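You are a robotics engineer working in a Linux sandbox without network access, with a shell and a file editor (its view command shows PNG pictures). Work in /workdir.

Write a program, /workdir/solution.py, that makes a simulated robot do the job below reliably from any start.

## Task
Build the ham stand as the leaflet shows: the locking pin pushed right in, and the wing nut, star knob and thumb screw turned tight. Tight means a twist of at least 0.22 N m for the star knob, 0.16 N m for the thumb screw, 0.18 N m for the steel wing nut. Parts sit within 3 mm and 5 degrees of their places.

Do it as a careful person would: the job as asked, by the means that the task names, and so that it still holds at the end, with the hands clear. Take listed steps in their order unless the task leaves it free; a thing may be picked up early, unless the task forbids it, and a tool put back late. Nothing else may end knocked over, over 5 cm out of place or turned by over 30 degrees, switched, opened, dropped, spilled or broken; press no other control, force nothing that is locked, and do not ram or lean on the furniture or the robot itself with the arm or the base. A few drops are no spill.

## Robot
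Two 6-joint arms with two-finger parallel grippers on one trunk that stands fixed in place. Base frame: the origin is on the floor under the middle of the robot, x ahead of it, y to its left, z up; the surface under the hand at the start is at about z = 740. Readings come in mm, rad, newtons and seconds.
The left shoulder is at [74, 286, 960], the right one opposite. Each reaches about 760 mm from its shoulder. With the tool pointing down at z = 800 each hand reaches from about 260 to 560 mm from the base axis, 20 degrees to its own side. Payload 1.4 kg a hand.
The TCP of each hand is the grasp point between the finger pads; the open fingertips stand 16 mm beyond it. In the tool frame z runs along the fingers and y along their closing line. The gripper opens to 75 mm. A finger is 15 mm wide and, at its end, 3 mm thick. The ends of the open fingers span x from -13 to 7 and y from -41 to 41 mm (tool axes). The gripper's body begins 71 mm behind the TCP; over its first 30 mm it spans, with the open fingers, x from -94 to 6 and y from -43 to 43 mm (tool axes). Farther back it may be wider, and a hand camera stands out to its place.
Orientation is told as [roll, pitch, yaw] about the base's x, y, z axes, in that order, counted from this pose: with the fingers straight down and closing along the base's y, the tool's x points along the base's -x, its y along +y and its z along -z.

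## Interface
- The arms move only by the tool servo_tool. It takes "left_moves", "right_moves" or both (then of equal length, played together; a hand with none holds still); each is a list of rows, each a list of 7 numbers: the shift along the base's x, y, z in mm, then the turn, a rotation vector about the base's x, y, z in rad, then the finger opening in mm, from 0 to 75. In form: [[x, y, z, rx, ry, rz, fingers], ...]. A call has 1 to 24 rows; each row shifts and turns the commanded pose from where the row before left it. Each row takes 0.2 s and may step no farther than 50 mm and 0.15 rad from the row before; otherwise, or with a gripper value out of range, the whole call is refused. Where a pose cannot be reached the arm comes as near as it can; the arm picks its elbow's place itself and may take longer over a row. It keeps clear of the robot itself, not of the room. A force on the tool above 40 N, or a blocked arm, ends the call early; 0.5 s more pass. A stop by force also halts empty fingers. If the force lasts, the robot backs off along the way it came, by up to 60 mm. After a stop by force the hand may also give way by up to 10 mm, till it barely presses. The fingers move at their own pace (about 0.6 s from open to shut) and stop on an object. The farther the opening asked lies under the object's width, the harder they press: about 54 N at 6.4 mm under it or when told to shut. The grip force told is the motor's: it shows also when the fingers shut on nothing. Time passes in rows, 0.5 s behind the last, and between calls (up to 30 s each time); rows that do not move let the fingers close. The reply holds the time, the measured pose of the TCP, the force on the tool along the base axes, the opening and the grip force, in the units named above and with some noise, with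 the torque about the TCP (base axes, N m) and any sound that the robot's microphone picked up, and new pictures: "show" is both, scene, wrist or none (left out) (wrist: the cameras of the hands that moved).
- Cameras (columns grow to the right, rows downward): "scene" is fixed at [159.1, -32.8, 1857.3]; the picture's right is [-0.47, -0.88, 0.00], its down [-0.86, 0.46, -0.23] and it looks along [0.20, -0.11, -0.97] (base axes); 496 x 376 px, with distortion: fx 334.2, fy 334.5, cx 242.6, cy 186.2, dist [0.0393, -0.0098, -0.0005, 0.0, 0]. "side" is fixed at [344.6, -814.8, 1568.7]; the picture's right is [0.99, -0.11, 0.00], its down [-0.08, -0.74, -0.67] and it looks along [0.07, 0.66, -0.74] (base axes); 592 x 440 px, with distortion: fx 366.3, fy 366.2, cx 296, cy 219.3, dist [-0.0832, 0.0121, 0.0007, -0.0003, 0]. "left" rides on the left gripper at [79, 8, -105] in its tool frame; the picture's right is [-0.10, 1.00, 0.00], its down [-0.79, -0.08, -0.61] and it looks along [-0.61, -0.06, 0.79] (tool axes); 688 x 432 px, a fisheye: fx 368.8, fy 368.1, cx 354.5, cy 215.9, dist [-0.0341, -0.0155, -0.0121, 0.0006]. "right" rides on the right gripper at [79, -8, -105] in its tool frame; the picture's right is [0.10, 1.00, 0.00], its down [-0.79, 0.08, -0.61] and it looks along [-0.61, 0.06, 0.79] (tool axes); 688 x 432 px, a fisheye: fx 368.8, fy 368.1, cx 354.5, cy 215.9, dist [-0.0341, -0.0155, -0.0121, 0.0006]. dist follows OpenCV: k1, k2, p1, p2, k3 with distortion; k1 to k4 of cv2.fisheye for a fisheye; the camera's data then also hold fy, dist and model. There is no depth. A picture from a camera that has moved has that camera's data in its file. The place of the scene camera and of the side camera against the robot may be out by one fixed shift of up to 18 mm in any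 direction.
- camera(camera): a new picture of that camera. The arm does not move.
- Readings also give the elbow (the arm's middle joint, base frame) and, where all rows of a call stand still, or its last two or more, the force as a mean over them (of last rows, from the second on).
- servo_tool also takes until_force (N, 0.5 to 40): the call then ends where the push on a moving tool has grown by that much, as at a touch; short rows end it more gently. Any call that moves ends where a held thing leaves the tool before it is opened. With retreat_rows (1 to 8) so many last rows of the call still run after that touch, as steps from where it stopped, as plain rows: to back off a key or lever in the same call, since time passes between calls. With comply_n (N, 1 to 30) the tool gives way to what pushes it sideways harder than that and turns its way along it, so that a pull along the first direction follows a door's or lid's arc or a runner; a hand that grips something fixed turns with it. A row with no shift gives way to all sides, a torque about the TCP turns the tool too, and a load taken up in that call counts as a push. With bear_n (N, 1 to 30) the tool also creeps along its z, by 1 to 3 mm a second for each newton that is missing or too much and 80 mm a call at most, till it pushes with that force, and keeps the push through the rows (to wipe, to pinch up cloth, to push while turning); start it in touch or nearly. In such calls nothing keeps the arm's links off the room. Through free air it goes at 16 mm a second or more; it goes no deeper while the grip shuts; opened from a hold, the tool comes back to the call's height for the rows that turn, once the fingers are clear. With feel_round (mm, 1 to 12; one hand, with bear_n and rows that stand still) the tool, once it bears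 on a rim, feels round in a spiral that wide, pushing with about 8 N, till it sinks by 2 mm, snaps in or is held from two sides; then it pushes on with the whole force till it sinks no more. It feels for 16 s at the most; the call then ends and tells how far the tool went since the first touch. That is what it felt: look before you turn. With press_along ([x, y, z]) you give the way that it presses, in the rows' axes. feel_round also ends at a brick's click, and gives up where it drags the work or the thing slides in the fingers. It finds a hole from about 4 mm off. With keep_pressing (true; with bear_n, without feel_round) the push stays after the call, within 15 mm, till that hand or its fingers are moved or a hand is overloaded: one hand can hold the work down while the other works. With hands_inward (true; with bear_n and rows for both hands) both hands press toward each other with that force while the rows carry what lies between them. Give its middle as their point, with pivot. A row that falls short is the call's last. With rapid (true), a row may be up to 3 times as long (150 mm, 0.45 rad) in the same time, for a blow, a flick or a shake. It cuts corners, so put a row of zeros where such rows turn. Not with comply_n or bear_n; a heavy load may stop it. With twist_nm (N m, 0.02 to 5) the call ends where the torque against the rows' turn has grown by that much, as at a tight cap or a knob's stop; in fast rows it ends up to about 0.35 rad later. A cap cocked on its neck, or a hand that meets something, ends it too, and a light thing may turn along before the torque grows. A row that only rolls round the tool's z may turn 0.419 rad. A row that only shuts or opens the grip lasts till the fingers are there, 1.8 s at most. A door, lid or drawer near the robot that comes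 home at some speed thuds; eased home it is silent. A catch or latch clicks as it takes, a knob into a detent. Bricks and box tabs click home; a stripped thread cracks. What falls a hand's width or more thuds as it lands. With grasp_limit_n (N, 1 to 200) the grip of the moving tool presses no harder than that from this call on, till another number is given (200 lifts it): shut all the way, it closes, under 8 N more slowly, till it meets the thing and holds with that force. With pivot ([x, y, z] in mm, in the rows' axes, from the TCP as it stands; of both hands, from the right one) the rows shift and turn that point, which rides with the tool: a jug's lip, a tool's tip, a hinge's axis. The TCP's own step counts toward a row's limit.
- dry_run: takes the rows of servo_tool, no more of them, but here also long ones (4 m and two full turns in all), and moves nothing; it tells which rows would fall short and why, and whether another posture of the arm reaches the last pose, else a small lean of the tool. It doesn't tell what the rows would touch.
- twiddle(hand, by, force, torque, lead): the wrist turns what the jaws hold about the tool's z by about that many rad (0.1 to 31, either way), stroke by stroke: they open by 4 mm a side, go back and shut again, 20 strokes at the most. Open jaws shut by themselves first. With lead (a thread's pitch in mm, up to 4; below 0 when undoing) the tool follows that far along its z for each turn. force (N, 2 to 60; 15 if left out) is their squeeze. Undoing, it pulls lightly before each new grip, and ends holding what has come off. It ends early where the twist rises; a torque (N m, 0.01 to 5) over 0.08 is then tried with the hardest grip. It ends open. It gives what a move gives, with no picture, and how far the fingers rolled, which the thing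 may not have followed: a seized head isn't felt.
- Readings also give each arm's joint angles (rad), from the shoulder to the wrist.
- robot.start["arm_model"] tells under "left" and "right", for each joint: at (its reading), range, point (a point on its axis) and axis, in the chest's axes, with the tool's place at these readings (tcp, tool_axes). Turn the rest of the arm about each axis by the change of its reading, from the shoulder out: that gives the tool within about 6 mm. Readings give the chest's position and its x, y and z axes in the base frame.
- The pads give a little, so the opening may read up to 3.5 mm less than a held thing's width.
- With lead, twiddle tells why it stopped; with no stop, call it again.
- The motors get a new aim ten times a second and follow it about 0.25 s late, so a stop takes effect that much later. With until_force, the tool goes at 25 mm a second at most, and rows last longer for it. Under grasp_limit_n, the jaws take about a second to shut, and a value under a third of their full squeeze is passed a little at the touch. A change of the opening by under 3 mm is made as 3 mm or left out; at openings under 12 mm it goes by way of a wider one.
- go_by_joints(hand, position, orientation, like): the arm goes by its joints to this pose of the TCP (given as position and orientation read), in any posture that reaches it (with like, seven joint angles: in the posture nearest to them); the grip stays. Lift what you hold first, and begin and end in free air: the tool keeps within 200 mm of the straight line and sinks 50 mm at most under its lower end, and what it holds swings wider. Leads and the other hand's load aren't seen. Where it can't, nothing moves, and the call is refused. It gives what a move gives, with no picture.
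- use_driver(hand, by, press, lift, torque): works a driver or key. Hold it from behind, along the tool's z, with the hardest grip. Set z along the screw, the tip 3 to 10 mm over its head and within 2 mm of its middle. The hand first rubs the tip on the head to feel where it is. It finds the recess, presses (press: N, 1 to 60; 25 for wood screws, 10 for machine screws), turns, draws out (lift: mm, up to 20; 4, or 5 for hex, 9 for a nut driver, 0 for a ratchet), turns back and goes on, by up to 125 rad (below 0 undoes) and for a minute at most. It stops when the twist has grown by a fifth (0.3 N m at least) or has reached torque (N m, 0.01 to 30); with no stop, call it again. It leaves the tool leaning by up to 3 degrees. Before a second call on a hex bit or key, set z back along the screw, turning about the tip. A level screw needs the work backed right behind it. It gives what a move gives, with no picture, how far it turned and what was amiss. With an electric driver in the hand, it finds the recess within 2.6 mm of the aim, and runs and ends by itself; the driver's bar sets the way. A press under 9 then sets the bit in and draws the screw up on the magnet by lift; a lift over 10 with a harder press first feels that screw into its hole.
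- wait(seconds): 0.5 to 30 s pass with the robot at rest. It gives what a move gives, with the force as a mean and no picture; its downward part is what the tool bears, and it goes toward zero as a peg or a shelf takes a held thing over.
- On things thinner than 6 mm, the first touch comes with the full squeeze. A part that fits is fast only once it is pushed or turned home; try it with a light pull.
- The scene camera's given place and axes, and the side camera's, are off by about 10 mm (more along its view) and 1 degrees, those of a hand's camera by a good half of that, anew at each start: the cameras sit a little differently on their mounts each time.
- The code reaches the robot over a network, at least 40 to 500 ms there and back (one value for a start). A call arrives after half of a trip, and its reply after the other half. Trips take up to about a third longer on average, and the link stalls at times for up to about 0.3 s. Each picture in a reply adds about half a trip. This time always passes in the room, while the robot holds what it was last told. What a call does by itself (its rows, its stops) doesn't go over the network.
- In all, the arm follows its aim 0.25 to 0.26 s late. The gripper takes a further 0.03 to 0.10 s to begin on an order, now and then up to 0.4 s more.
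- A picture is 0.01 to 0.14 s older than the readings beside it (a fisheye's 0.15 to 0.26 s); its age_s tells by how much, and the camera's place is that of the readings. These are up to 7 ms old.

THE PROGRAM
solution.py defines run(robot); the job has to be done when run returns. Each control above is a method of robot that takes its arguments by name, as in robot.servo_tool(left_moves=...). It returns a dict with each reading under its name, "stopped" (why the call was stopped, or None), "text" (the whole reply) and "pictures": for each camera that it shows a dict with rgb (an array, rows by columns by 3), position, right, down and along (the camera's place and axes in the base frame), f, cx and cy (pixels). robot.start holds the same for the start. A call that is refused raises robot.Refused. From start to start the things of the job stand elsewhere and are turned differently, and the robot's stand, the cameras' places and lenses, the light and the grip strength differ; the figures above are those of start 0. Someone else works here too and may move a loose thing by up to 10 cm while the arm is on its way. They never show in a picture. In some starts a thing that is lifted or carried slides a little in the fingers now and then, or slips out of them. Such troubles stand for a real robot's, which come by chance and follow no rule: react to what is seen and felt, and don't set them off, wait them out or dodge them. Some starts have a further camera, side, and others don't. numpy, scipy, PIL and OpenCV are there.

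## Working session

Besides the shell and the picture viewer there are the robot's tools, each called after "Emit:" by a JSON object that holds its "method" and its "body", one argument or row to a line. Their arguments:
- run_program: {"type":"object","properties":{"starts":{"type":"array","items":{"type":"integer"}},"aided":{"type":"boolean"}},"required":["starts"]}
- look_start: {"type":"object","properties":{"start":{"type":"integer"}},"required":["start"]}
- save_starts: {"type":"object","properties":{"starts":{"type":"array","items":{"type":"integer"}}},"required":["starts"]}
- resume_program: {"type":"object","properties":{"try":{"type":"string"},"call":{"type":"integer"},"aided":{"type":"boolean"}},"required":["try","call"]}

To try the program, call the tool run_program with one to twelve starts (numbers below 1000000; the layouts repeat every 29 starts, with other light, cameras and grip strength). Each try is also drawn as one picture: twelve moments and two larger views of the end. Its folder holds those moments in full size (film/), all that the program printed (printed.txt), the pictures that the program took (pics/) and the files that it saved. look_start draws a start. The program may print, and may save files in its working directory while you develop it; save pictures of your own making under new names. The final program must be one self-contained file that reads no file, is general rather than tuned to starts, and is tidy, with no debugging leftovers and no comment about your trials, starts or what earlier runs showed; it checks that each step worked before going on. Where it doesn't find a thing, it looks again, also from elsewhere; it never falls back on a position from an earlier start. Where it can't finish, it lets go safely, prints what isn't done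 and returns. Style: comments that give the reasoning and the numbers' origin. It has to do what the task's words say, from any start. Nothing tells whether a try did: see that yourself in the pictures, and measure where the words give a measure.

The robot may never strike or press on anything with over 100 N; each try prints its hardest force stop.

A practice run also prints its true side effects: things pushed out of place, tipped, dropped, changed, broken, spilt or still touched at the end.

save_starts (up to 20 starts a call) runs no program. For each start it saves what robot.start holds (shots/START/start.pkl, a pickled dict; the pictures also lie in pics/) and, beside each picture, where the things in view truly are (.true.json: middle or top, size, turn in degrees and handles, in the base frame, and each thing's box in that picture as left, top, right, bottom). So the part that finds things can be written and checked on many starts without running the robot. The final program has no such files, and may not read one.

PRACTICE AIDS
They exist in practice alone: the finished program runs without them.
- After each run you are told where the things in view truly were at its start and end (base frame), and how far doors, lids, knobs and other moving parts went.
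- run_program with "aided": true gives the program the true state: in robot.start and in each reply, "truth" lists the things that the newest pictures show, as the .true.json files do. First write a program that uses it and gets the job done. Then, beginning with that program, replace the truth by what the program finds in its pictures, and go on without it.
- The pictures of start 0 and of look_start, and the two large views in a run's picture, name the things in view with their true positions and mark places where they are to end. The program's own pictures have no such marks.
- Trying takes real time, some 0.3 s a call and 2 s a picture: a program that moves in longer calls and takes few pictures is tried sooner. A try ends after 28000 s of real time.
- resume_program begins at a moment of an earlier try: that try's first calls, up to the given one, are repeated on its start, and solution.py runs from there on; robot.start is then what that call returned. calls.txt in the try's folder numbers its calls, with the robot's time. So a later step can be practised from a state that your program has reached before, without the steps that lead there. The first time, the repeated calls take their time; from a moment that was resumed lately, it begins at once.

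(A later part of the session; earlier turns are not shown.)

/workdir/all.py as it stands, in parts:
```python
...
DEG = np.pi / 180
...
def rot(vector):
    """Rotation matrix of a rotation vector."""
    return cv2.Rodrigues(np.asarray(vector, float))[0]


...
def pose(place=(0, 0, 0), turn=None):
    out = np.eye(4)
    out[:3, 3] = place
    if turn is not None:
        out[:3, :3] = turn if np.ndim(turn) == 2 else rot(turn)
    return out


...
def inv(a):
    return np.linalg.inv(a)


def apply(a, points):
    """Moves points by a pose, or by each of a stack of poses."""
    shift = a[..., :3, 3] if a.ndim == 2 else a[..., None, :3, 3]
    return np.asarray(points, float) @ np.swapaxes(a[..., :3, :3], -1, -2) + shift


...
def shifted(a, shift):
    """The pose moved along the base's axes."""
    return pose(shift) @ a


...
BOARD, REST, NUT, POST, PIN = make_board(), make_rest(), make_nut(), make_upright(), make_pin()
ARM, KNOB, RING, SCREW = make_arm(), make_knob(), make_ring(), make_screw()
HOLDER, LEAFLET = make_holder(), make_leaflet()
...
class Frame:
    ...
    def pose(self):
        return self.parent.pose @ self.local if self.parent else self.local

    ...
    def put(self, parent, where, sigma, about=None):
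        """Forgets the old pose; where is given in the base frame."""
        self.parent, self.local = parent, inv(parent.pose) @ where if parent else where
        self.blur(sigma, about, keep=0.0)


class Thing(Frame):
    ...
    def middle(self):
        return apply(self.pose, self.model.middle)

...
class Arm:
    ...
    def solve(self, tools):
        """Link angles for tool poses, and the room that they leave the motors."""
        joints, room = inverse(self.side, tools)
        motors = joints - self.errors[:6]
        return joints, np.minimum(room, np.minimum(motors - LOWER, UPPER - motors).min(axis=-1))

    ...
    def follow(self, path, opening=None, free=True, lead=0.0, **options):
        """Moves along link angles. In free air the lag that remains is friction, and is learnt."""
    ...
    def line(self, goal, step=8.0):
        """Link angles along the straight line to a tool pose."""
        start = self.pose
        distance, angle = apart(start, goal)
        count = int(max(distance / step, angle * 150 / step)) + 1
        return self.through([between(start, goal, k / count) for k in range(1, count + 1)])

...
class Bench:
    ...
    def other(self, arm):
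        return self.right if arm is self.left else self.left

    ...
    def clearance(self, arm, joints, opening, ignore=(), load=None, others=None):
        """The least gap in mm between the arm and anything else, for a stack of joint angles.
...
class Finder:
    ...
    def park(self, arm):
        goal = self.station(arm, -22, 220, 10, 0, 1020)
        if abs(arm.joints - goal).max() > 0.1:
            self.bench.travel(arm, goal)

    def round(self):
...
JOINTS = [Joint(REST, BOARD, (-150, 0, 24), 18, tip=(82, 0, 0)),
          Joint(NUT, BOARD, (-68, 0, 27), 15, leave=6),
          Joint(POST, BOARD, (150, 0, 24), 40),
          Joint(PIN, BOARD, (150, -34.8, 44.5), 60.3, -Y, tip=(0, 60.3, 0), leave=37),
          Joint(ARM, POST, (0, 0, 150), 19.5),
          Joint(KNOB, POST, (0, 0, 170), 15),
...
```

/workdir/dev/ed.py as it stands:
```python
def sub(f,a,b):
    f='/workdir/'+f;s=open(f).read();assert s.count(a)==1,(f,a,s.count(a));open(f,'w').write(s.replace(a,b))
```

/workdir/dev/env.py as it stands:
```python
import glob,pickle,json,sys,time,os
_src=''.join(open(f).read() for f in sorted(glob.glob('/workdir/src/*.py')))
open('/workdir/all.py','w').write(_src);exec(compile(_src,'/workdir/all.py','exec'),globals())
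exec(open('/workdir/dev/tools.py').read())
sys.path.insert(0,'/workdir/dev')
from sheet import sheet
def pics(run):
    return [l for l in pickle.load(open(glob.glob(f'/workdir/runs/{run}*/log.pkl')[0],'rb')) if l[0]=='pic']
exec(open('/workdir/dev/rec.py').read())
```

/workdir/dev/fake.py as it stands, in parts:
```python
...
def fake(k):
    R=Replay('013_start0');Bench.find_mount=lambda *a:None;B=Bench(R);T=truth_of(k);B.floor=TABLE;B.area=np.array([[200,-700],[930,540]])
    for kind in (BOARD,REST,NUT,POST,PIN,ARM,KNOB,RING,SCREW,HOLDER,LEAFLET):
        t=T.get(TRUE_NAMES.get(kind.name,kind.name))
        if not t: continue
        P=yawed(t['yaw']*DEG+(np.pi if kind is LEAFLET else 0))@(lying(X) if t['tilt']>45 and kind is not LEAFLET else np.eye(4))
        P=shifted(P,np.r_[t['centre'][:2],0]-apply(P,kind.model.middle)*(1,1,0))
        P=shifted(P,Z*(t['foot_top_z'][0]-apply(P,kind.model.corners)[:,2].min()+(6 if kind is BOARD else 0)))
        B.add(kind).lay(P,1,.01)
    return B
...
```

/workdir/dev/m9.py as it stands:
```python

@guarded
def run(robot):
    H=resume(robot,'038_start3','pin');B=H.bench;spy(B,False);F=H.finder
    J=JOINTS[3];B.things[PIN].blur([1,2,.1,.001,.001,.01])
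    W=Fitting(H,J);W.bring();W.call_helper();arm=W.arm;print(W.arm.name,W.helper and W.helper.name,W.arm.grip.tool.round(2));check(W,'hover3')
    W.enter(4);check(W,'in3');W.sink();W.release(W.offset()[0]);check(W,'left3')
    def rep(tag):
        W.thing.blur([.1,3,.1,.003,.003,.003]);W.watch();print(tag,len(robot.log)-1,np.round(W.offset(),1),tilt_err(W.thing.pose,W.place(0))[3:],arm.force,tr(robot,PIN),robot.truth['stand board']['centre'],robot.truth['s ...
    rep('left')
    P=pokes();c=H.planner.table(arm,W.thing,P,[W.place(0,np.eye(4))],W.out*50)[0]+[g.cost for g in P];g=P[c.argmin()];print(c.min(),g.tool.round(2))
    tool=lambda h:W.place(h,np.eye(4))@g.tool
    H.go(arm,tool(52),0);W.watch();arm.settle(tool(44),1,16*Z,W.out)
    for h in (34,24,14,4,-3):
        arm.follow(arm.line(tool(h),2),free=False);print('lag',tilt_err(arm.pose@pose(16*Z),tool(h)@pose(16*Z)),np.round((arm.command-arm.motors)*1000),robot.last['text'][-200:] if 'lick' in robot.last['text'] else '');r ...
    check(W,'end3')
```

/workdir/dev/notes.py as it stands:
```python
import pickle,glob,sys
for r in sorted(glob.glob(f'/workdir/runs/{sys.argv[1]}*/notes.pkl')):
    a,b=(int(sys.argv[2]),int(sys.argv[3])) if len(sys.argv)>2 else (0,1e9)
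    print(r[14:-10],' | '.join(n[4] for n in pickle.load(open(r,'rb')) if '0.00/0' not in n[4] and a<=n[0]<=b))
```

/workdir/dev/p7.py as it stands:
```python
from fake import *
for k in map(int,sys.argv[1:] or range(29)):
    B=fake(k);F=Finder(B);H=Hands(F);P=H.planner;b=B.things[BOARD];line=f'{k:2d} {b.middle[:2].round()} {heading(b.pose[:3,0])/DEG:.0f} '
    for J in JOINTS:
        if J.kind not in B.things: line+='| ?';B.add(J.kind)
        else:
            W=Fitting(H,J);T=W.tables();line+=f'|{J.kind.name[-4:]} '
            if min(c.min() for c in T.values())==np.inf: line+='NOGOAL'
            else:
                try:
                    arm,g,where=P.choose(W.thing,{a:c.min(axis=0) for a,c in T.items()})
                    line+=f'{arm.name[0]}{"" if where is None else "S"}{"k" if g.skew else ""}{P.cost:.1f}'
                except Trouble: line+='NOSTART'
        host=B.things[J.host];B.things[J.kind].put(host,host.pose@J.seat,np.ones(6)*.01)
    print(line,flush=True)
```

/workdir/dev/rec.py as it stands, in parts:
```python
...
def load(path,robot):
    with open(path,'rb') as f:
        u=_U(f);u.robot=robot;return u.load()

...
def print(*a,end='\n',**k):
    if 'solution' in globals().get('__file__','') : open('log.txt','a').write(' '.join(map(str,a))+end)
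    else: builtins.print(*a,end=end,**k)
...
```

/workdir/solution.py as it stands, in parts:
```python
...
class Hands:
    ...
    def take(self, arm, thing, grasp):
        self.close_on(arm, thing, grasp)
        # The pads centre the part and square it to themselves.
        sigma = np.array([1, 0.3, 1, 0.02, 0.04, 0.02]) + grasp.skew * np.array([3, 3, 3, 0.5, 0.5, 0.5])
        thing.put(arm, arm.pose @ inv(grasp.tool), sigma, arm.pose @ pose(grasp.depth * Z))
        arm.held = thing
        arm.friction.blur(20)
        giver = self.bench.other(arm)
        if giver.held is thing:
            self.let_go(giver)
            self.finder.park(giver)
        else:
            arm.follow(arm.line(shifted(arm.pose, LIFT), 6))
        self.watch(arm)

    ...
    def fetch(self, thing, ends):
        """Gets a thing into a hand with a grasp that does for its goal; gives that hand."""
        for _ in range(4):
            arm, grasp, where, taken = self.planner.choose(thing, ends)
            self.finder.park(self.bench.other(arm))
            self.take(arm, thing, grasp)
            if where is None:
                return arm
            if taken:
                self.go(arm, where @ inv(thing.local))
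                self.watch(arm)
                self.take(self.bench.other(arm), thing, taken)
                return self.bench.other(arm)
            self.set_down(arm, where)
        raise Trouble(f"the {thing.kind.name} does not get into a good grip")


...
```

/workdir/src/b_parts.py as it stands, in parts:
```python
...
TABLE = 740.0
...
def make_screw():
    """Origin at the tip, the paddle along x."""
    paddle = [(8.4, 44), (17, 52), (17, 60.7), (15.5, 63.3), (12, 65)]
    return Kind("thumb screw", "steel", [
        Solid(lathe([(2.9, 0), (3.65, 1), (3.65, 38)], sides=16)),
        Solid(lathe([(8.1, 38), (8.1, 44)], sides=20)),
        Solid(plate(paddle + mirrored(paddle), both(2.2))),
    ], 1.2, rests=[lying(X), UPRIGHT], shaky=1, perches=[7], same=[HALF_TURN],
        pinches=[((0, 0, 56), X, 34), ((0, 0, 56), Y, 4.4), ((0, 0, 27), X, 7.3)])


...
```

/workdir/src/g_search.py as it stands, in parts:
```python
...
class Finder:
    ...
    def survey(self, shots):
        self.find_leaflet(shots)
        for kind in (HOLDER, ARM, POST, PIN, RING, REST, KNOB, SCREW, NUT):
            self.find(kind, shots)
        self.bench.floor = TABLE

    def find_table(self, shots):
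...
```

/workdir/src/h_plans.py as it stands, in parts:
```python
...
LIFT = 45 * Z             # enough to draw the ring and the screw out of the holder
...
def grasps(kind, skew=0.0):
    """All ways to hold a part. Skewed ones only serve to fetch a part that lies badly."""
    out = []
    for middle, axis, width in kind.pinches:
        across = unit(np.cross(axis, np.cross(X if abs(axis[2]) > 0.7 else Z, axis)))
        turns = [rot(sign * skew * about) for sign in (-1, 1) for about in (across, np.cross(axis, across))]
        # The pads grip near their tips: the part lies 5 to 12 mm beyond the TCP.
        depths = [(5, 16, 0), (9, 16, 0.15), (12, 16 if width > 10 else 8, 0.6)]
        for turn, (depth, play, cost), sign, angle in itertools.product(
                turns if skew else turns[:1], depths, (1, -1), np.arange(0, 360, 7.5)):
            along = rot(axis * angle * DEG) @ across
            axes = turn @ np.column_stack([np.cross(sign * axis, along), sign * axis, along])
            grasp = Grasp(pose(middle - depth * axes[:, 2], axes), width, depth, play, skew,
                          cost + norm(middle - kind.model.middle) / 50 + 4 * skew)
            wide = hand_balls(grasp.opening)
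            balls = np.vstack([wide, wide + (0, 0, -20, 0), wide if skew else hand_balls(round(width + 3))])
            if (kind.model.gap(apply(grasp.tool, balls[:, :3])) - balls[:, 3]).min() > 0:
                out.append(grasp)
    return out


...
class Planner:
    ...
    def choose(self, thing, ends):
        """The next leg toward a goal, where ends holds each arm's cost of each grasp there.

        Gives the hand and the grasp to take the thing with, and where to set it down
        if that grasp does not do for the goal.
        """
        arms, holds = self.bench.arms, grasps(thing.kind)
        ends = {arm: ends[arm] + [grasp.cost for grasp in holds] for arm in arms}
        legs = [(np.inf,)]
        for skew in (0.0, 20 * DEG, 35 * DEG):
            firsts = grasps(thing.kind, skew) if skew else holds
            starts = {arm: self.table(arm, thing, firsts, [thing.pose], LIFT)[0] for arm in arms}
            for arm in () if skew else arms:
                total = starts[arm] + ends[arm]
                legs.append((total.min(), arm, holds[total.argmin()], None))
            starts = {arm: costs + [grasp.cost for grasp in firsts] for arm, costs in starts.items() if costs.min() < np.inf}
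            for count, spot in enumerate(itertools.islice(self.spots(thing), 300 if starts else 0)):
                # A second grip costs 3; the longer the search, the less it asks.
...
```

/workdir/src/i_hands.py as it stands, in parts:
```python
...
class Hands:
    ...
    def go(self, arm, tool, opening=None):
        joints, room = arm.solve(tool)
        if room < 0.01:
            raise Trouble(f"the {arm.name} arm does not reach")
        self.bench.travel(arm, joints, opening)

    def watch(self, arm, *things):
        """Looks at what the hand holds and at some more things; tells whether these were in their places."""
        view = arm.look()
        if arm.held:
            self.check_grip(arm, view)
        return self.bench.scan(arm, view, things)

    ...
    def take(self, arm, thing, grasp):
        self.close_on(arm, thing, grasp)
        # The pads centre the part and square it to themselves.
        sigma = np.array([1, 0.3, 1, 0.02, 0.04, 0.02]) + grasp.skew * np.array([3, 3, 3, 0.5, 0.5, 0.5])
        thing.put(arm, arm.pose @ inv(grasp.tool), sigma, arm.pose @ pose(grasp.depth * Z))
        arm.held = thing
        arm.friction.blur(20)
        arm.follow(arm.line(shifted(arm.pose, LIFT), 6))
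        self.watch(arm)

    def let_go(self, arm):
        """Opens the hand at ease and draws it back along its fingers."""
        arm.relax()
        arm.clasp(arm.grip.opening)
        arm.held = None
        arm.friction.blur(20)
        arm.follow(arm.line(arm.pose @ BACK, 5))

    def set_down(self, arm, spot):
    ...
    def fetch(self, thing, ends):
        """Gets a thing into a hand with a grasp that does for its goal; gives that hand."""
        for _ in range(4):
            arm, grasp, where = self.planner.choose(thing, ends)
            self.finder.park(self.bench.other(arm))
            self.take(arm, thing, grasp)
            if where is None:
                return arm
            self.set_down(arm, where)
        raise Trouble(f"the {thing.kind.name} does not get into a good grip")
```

View /workdir/v/a.png

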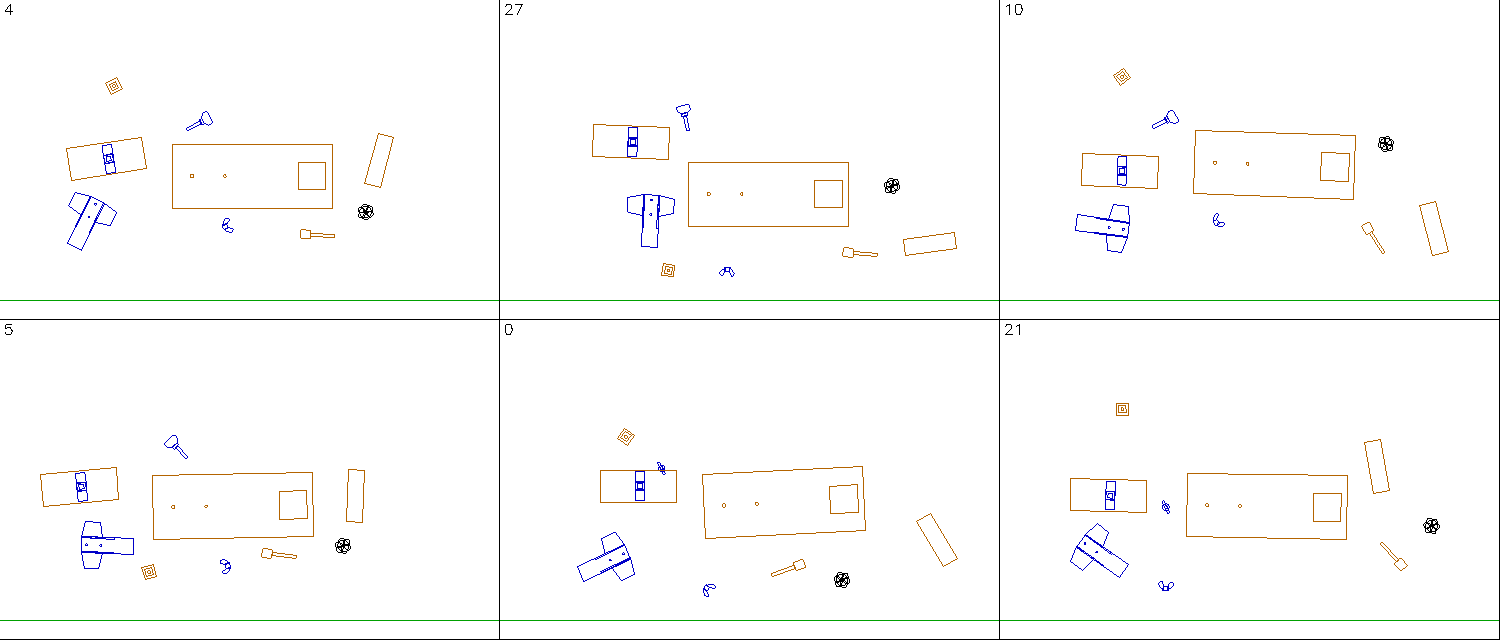

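```bash
cd /workdir; cp old/meeting.py src/h_plans.py; python - <<'E'
import sys;sys.path.insert(0,'dev')
from ed import sub
sub('src/i_hands.py','''        arm.follow(arm.line(shifted(arm.pose, LIFT), 6))
''','''        giver = self.bench.other(arm)
        if giver.held is thing:
            self.let_go(giver)
            self.finder.park(giver)
        else:
            arm.follow(arm.line(shifted(arm.pose, LIFT), 6))
''')
sub('src/i_hands.py','''            self.set_down(arm, where)
''','''            if taken:
                self.go(arm, where @ inv(thing.local))
                self.watch(arm)
                self.take(self.bench.other(arm), thing, taken)
                return self.bench.other(arm)
            self.set_down(arm, where)
''')
sub('src/i_hands.py','where = self.planner','where, taken = self.planner')
sub('dev/p7.py','where=','where,taken=');sub('dev/p7.py','else "S"','else "H" if taken else "S"')
E
cat > dev/p8.py <<'E'
from fake import *
Rs=Rotation.random(150000,0).as_matrix();Rs=Rs[(Rs[:,2,2]<-.3)&(Rs[:,0,2]>0)]
for k in (4,27,10,5):
    B=fake(k);b=B.things[BOARD];th=B.things[SCREW]
    for J in JOINTS[:7]: host=B.things[J.host];B.things[J.kind].put(host,host.pose@J.seat,np.ones(6)*.01)
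    print(k,th.middle.round(),th.pose[:3,2].round(2),[t.kind.name for t in B.things.values() if t.kind is LEAFLET])
    for z,op in ((8,18),(20,18),(30,18),(41,28),(56,46)):
        for arm in B.arms:
            T=np.tile(np.eye(4),(len(Rs),1,1));T[:,:3,:3]=Rs;T[:,:3,3]=apply(th.pose,(0,0,z))-Rs@(2,0,12)
            j,room=arm.solve(T);i=np.flatnonzero(room>.04)
            if not len(i): continue
            c=B.clearance(arm,j[i],op,(th,B.other(arm)));ok=c>0;i=i[ok];c=c[ok]
            if not len(i): continue
            y=Rs[i,:,1]@th.pose[:3,:3];sk=np.arccos(abs(y[:,0]))/DEG;o=np.argsort(sk)[:3]
            print('  ',z,arm.name,len(i),[(round(sk[m]),y[m].round(2).tolist(),round(c[m],1),round(np.arccos(-Rs[i[m],2,2])/DEG),round(room[i[m]],2)) for m in o])
E
cd dev; python p8.py | sed 's/np.float64//g'
```

```text
4 [642.  63. 748.] [ 0.48 -0.87  0.  ] []
   8 left 60 [(10, [0.98, 0.11, -0.14], (1.0), 30, (0.08)), (12, [0.98, -0.02, -0.2], (0.4), 33, (0.07)), (14, [0.97, 0.05, -0.24], (1.0), 33, (0.19))]
   20 left 35 [(14, [0.97, 0.05, -0.24], (1.5), 33, (0.06)), (17, [0.96, 0.15, -0.25], (0.5), 31, (0.05)), (17, [0.96, 0.13, -0.26], (0.7), 32, (0.09))]
   30 left 28 [(19, [0.95, -0.12, -0.3], (0.0), 41, (0.17)), (20, [0.94, -0.05, -0.33], (1.3), 39, (0.24)), (20, [0.94, -0.07, -0.33], (1.0), 41, (0.27))]
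   41 left 18 [(8, [0.99, 0.05, -0.13], (1.0), 41, (0.16)), (9, [0.99, 0.08, -0.14], (0.7), 37, (0.05)), (10, [0.99, 0.05, -0.16], (1.0), 40, (0.18))]
   56 left 8 [(2, [1.0, 0.01, -0.03], (1.5), 46, (0.08)), (2, [1.0, -0.03, 0.01], (0.9), 50, (0.11)), (3, [1.0, 0.06, 0.01], (0.3), 47, (0.16))]
27 [655.  97. 748.] [0.98 0.19 0.  ] []
   8 left 150 [(11, [0.98, -0.09, 0.16], (1.1), 32, (0.27)), (12, [0.98, -0.17, 0.11], (0.3), 31, (0.24)), (12, [0.98, -0.11, 0.18], (0.8), 35, (0.41))]
   20 left 84 [(10, [0.98, -0.14, 0.1], (0.3), 33, (0.18)), (11, [0.98, -0.09, 0.16], (1.1), 32, (0.12)), (12, [0.98, -0.17, 0.11], (0.3), 31, (0.08))]
   30 left 53 [(9, [0.99, -0.07, 0.14], (1.2), 35, (0.1)), (10, [0.98, -0.14, 0.1], (0.5), 33, (0.05)), (11, [0.98, -0.01, 0.2], (1.8), 36, (0.13))]
   41 left 22 [(19, [0.95, 0.01, 0.32], (0.4), 38, (0.17)), (22, [0.93, 0.1, 0.36], (0.3), 39, (0.17)), (22, [0.92, -0.12, 0.36], (0.0), 37, (0.16))]
   56 left 1 [(14, [0.97, -0.07, 0.23], (0.0), 40, (0.1))]
10 [647. 149. 748.] [ 0.45 -0.89  0.  ] []
   8 left 450 [(9, [0.99, 0.1, -0.11], (1.1), 27, (0.13)), (9, [0.99, 0.1, 0.13], (1.0), 33, (0.12)), (10, [0.99, 0.16, -0.06], (0.5), 30, (0.33))]
   20 left 321 [(9, [0.99, 0.04, 0.16], (1.3), 42, (0.07)), (10, [0.99, 0.16, -0.06], (0.5), 30, (0.23)), (10, [0.99, 0.13, 0.1], (0.7), 31, (0.09))]
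   30 left 232 [(10, [0.99, 0.16, -0.06], (0.5), 30, (0.14)), (12, [0.98, 0.18, 0.1], (0.2), 32, (0.16)), (12, [0.98, 0.11, -0.18], (1.0), 30, (0.11))]
   41 left 80 [(10, [-0.98, -0.09, -0.15], (0.4), 32, (0.05)), (12, [-0.98, -0.13, -0.17], (0.1), 26, (0.07)), (15, [-0.97, -0.13, -0.22], (0.1), 27, (0.07))]
   56 left 30 [(41, [0.75, 0.04, -0.66], (0.6), 33, (0.11)), (42, [0.74, -0.03, -0.67], (1.2), 33, (0.06)), (51, [0.62, -0.06, -0.78], (0.6), 33, (0.08))]
5 [629. 115. 748.] [0.72 0.69 0.  ] []
   8 left 475 [(5, [-1.0, 0.05, -0.06], (0.6), 18, (0.05)), (5, [1.0, -0.08, -0.02], (0.9), 40, (0.11)), (7, [-0.99, 0.05, -0.1], (1.7), 16, (0.07))]
   20 left 426 [(5, [1.0, -0.08, -0.02], (0.6), 40, (0.06)), (7, [0.99, -0.12, -0.01], (0.7), 34, (0.06)), (7, [-0.99, 0.12, 0.03], (1.5), 17, (0.05))]
   30 left 338 [(7, [0.99, -0.13, 0.02], (0.5), 40, (0.22)), (8, [-0.99, 0.14, 0.05], (0.3), 23, (0.11)), (9, [-0.99, 0.16, 0.04], (1.3), 16, (0.07))]
   41 left 115 [(9, [0.99, -0.02, 0.16], (0.8), 39, (0.05)), (14, [0.97, -0.11, 0.21], (0.4), 32, (0.08)), (15, [0.97, -0.09, 0.23], (0.5), 33, (0.12))]
   56 left 43 [(17, [0.96, -0.08, 0.28], (0.1), 33, (0.04)), (18, [0.95, -0.05, 0.3], (0.8), 35, (0.06)), (65, [0.42, -0.03, 0.91], (1.2), 33, (0.24))]
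```

```bash
cd /workdir; python - <<'E'
import sys;sys.path.insert(0,'dev')
from ed import sub
sub('src/h_plans.py','''        turns = [rot(sign * skew * about) for sign in (-1, 1) for about in (across, np.cross(axis, across))]''','''        turns = [rot(skew * rot(axis * angle * DEG) @ across) for angle in range(0, 360, 45)]''')
sub('src/h_plans.py','(0.0, 20 * DEG, 35 * DEG)','(0.0, 12 * DEG, 24 * DEG, 36 * DEG)')
sub('src/b_parts.py','((0, 0, 27), X, 7.3)])','((0, 0, 29), X, 7.3), ((0, 0, 18), X, 7.3)])')
sub('src/g_search.py','self.bench.floor = TABLE\n','self.bench.floor = TABLE - 1  # a fingertip may graze it\n')
sub('dev/fake.py','B.floor=TABLE;','B.floor=TABLE-1;')
E
dev/build.sh dev/m9.py; cd dev; python p7.py 4 27
```

```text
 4 [510. -70.] -90 |rest rS4.8| nut lS4.9|ight l2.0| pin l3.1| arm rS4.7|knob r1.1|ring l1.3|crew lSk6.3
27 [ 465. -112.] -90 |rest lS4.8| nut lS5.2|ight r0.5| pin r2.2| arm r1.9|knob r1.1|ring l1.5|crew lSk6.0
```

Emit:
{"method": "resume_program", "body": {
  "try": "038_start3",
  "call": 580,
  "aided": true
}}

```text
start 3: the program ran to its end; ended at 1461 s after 129 calls; force stops 0; side effects: jamonero pin is still touched; picture: runs/044_start3/film.png
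truly, at the start (base frame, mm): stand board middle [419.0, -87.0, 772.0], turned -89.0 degrees; spiked rest middle [297.0, 373.0, 765.0], turned 109.0 degrees; upright middle [517.0, 404.0, 832.0], turned -123.0 degrees; locking pin middle [293.0, -328.0, 751.0], turned 163.0 degrees; wooden arm middle [585.0, -402.0, 750.0], turned -101.0 degrees; hoof ring middle [442.0, 259.0, 818.0], turned -91.0 degrees; steel wing nut middle [295.0, -99.0, 747.0], turned -139.0 degrees; star knob middle [456.0, -363.0, 751.0], turned 128.0 degrees; thumb screw middle [547.0, 155.0, 748.0], turned 176.0 degrees; pine holder middle [442.0, 264.0, 762.0], turned -91.0 degrees; leaflet middle [722.0, -101.0, 873.0], turned -88.0 degrees
truly, at the end (base frame, mm): stand board middle [418.0, -87.0, 772.0], turned -89.0 degrees; spiked rest middle [417.0, 29.0, 789.0], turned -89.0 degrees; upright middle [420.0, -237.0, 856.0], turned 90.0 degrees; locking pin middle [335.0, -231.0, 786.0], turned -131.0 degrees; wooden arm middle [585.0, -402.0, 750.0], turned -101.0 degrees; hoof ring middle [442.0, 259.0, 818.0], turned -91.0 degrees; steel wing nut middle [417.0, -19.0, 778.0], turned 36.0 degrees; star knob middle [456.0, -363.0, 751.0], turned 128.0 degrees; thumb screw middle [547.0, 155.0, 748.0], turned 176.0 degrees; leaflet middle [722.0, -101.0, 873.0], turned -88.0 degrees
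EXC <run_path>.Trouble: the locking pin does not go on
```

```bash
cd /workdir; cat runs/044*/log.txt
```

```text
left None [[ 0.    0.91 -0.41  4.88]
 [ 1.    0.    0.   20.  ]
 [ 0.   -0.41 -0.91 10.96]
 [ 0.    0.    0.    1.  ]]
== ck hover3 call 627
enter 0 -3.0 4.3
enter 1 -0.7 8.3
enter 2 0.4 2.8
enter 3 3.3 8.9
enter 4 1.0 4.7
enter 5 1.4 6.6
enter 6 1.3 5.8
enter:1905 < run:2111 < run:2101 Trouble('the locking pin does not go on')
calls 130 pics 0 real 147 robot 132 clock 1461.0
```

```bash
cd /workdir/dev; python notes.py 044 | tr '|' '\n' | grep -v 'nut\|rest' | tr '\n' '|' | cut -c1-2500; echo; python - <<'E'
import pickle,numpy as np
l=pickle.load(open('../runs/044_start3/rec.pkl','rb'))
for i,c in enumerate(l):
    r=c[2];t=[t for t in r.get('truth',[]) if t['name']=='locking pin']
    if r['pictures'] and t: print(i,list(r['pictures']),t[0]['centre'],t[0]['yaw'],t[0]['tilt'],r['left_opening'])
E
```

```text
044_start3 r4:oard 0.67/83/7 d3.3/0.4 | r4: pin 0.79/82/4 d2.5/0.4 | r6:oard 0.65/75/2 d0.8/0.1 | r6: pin 0.73/91/4 d0.7/0.4 | r17: pin 0.89/72/0 d0.5/1.5 | r17:oard 0.68/70/1 d1.5/0.2 | r22: pin 0.76/71/5 d1.5/0.4 | r22:oard 0.80/132/7 d2.7/0.5 | r29:oard 0.80/132/4 d2.2/0.4 | r29: pin 0.56/82/6 d2.7/1.1 | l33:oard 0.82/111/2 d1.4/0.2 | l33: pin 0.47/64/1 d0.4/0.2 | l38:oard 0.80/63/1 d1.4/0.2 | l38: pin 0.42/70/1 d0.3/0.2 | l45: pin 0.75/40/6 d2.6/3.2 | l45:oard 0.81/117/1 d0.7/0.0 | l51: pin 0.46/27/1 d1.1/0.7 | l51:oard 0.48/174/9 d2.8/0.5 | l51:ight 0.27/41/7 d0.8/0.1 | l61: pin 0.61/7/0 d0.3/0.3 | l61: pin 0.66/7/0 d1.3/1.4 | l61:oard 0.43/176/4 d1.4/0.5 | l61:ight 0.05/51/1 d0.2/0.0 | l64: pin 0.77/20/1 d4.4/5.4 | l64:oard 0.47/176/5 d1.8/0.2 | l64:ight 0.12/41/0 d0.2/0.0 | l74: pin 0.76/14/0 d0.9/1.3 | l74:oard 0.44/173/3 d1.2/0.3 | l74:ight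 0.09/42/0 d0.1/0.0 | l76: pin 0.83/32/1 d1.7/1.3 | l76:oard 0.51/176/5 d1.3/0.3 | l76:ight 0.86/43/2 d0.2/0.2 | l80: pin 0.83/20/0 d0.8/0.4 | l80:oard 0.46/183/7 d1.0/0.1 | l80:ight 0.08/46/0 d0.2/0.0 | l82: pin 0.85/33/0 d0.5/0.3 | l82:oard 0.49/180/4 d0.4/0.2 | l82:ight 0.89/43/18 d1.1/0.1 | l92: pin 0.85/22/0 d0.3/0.1 | l92:oard 0.42/180/9 d1.4/0.2 | l92:ight 0.90/42/2 d0.3/0.0 | l94: pin 0.83/34/0 d0.3/0.2 | l94:oard 0.55/177/5 d1.6/0.2 | l94:ight 0.89/44/2 d0.3/0.0 | l104: pin 0.83/20/0 d0.5/0.5 | l104:oard 0.47/188/3 d1.7/0.3 | l104:ight 0.04/46/0 d0.1/0.0 | l106: pin 0.87/29/0 d0.3/0.5 | l106:oard 0.49/182/1 d0.7/0.1 | l106:ight 0.03/46/0 d0.0/0.0 | l116: pin 0.82/17/0 d0.2/0.1 | l116:oard 0.46/179/5 d1.3/0.2 | l116:ight 0.02/45/0 d0.1/0.0 | l118: pin 0.85/30/0 d0.1/0.2 | l118:oard 0.50/174/6 d1.7/0.3 | l118:ight 0.87/44/1 d0.1/0.1 | l128: pin 0.86/21/0 d0.3/0.7 | l128:oard 0.43/184/6 d1.6/0.1 | l128:ight 0.07/46/1 d0.3/0.1|

0 ['right'] [293.0, -328.0, 751.0] 163.0 0 0.0
4 ['right'] [293.0, -328.0, 751.0] 163.0 0 0.0
6 ['right'] [293.0, -328.0, 751.0] 163.0 0 0.0
17 ['right'] [286.0, -327.0, 793.0] 162.0 1 0.0
22 ['right'] [252.0, -43.0, 793.0] 30.0 0 0.0
29 ['right'] [247.0, -38.0, 751.0] 30.0 0 0.0
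33 ['left'] [247.0, -38.0, 751.0] 30.0 0 16.1
38 ['left'] [247.0, -38.0, 751.0] 30.0 0 16.1
45 ['left'] [247.0, -38.0, 798.0] 30.0 0 6.5
51 ['left'] [331.0, -238.0, 781.0] -41.0 89 6.5
61 ['left'] [342.0, -238.0, 778.0] -78.0 87 6.5
64 ['left'] [334.0, -237.0, 780.0] -98.0 87 6.5
74 ['left'] [342.0, -235.0, 778.0] -110.0 86 6.5
76 ['left'] [336.0, -234.0, 786.0] -132.0 87 6.5
80 ['left'] [342.0, -233.0, 783.0] -122.0 86 6.5
82 ['left'] [335.0, -232.0, 784.0] -132.0 87 6.5
92 ['left'] [342.0, -232.0, 779.0] -121.0 86 6.5
94 ['left'] [335.0, -231.0, 787.0] -130.0 86 6.5
104 ['left'] [342.0, -233.0, 782.0] -120.0 86 6.5
106 ['left'] [337.0, -230.0, 785.0] -127.0 86 6.5
116 ['left'] [342.0, -233.0, 780.0] -118.0 85 6.5
118 ['left'] [336.0, -231.0, 786.0] -129.0 86 6.5
128 ['left'] [342.0, -231.0, 781.0] -116.0 85 6.5
```

```bash
cd /workdir/dev; python show.py 044 full 45 51 61 76
```

```text
(no output)
```

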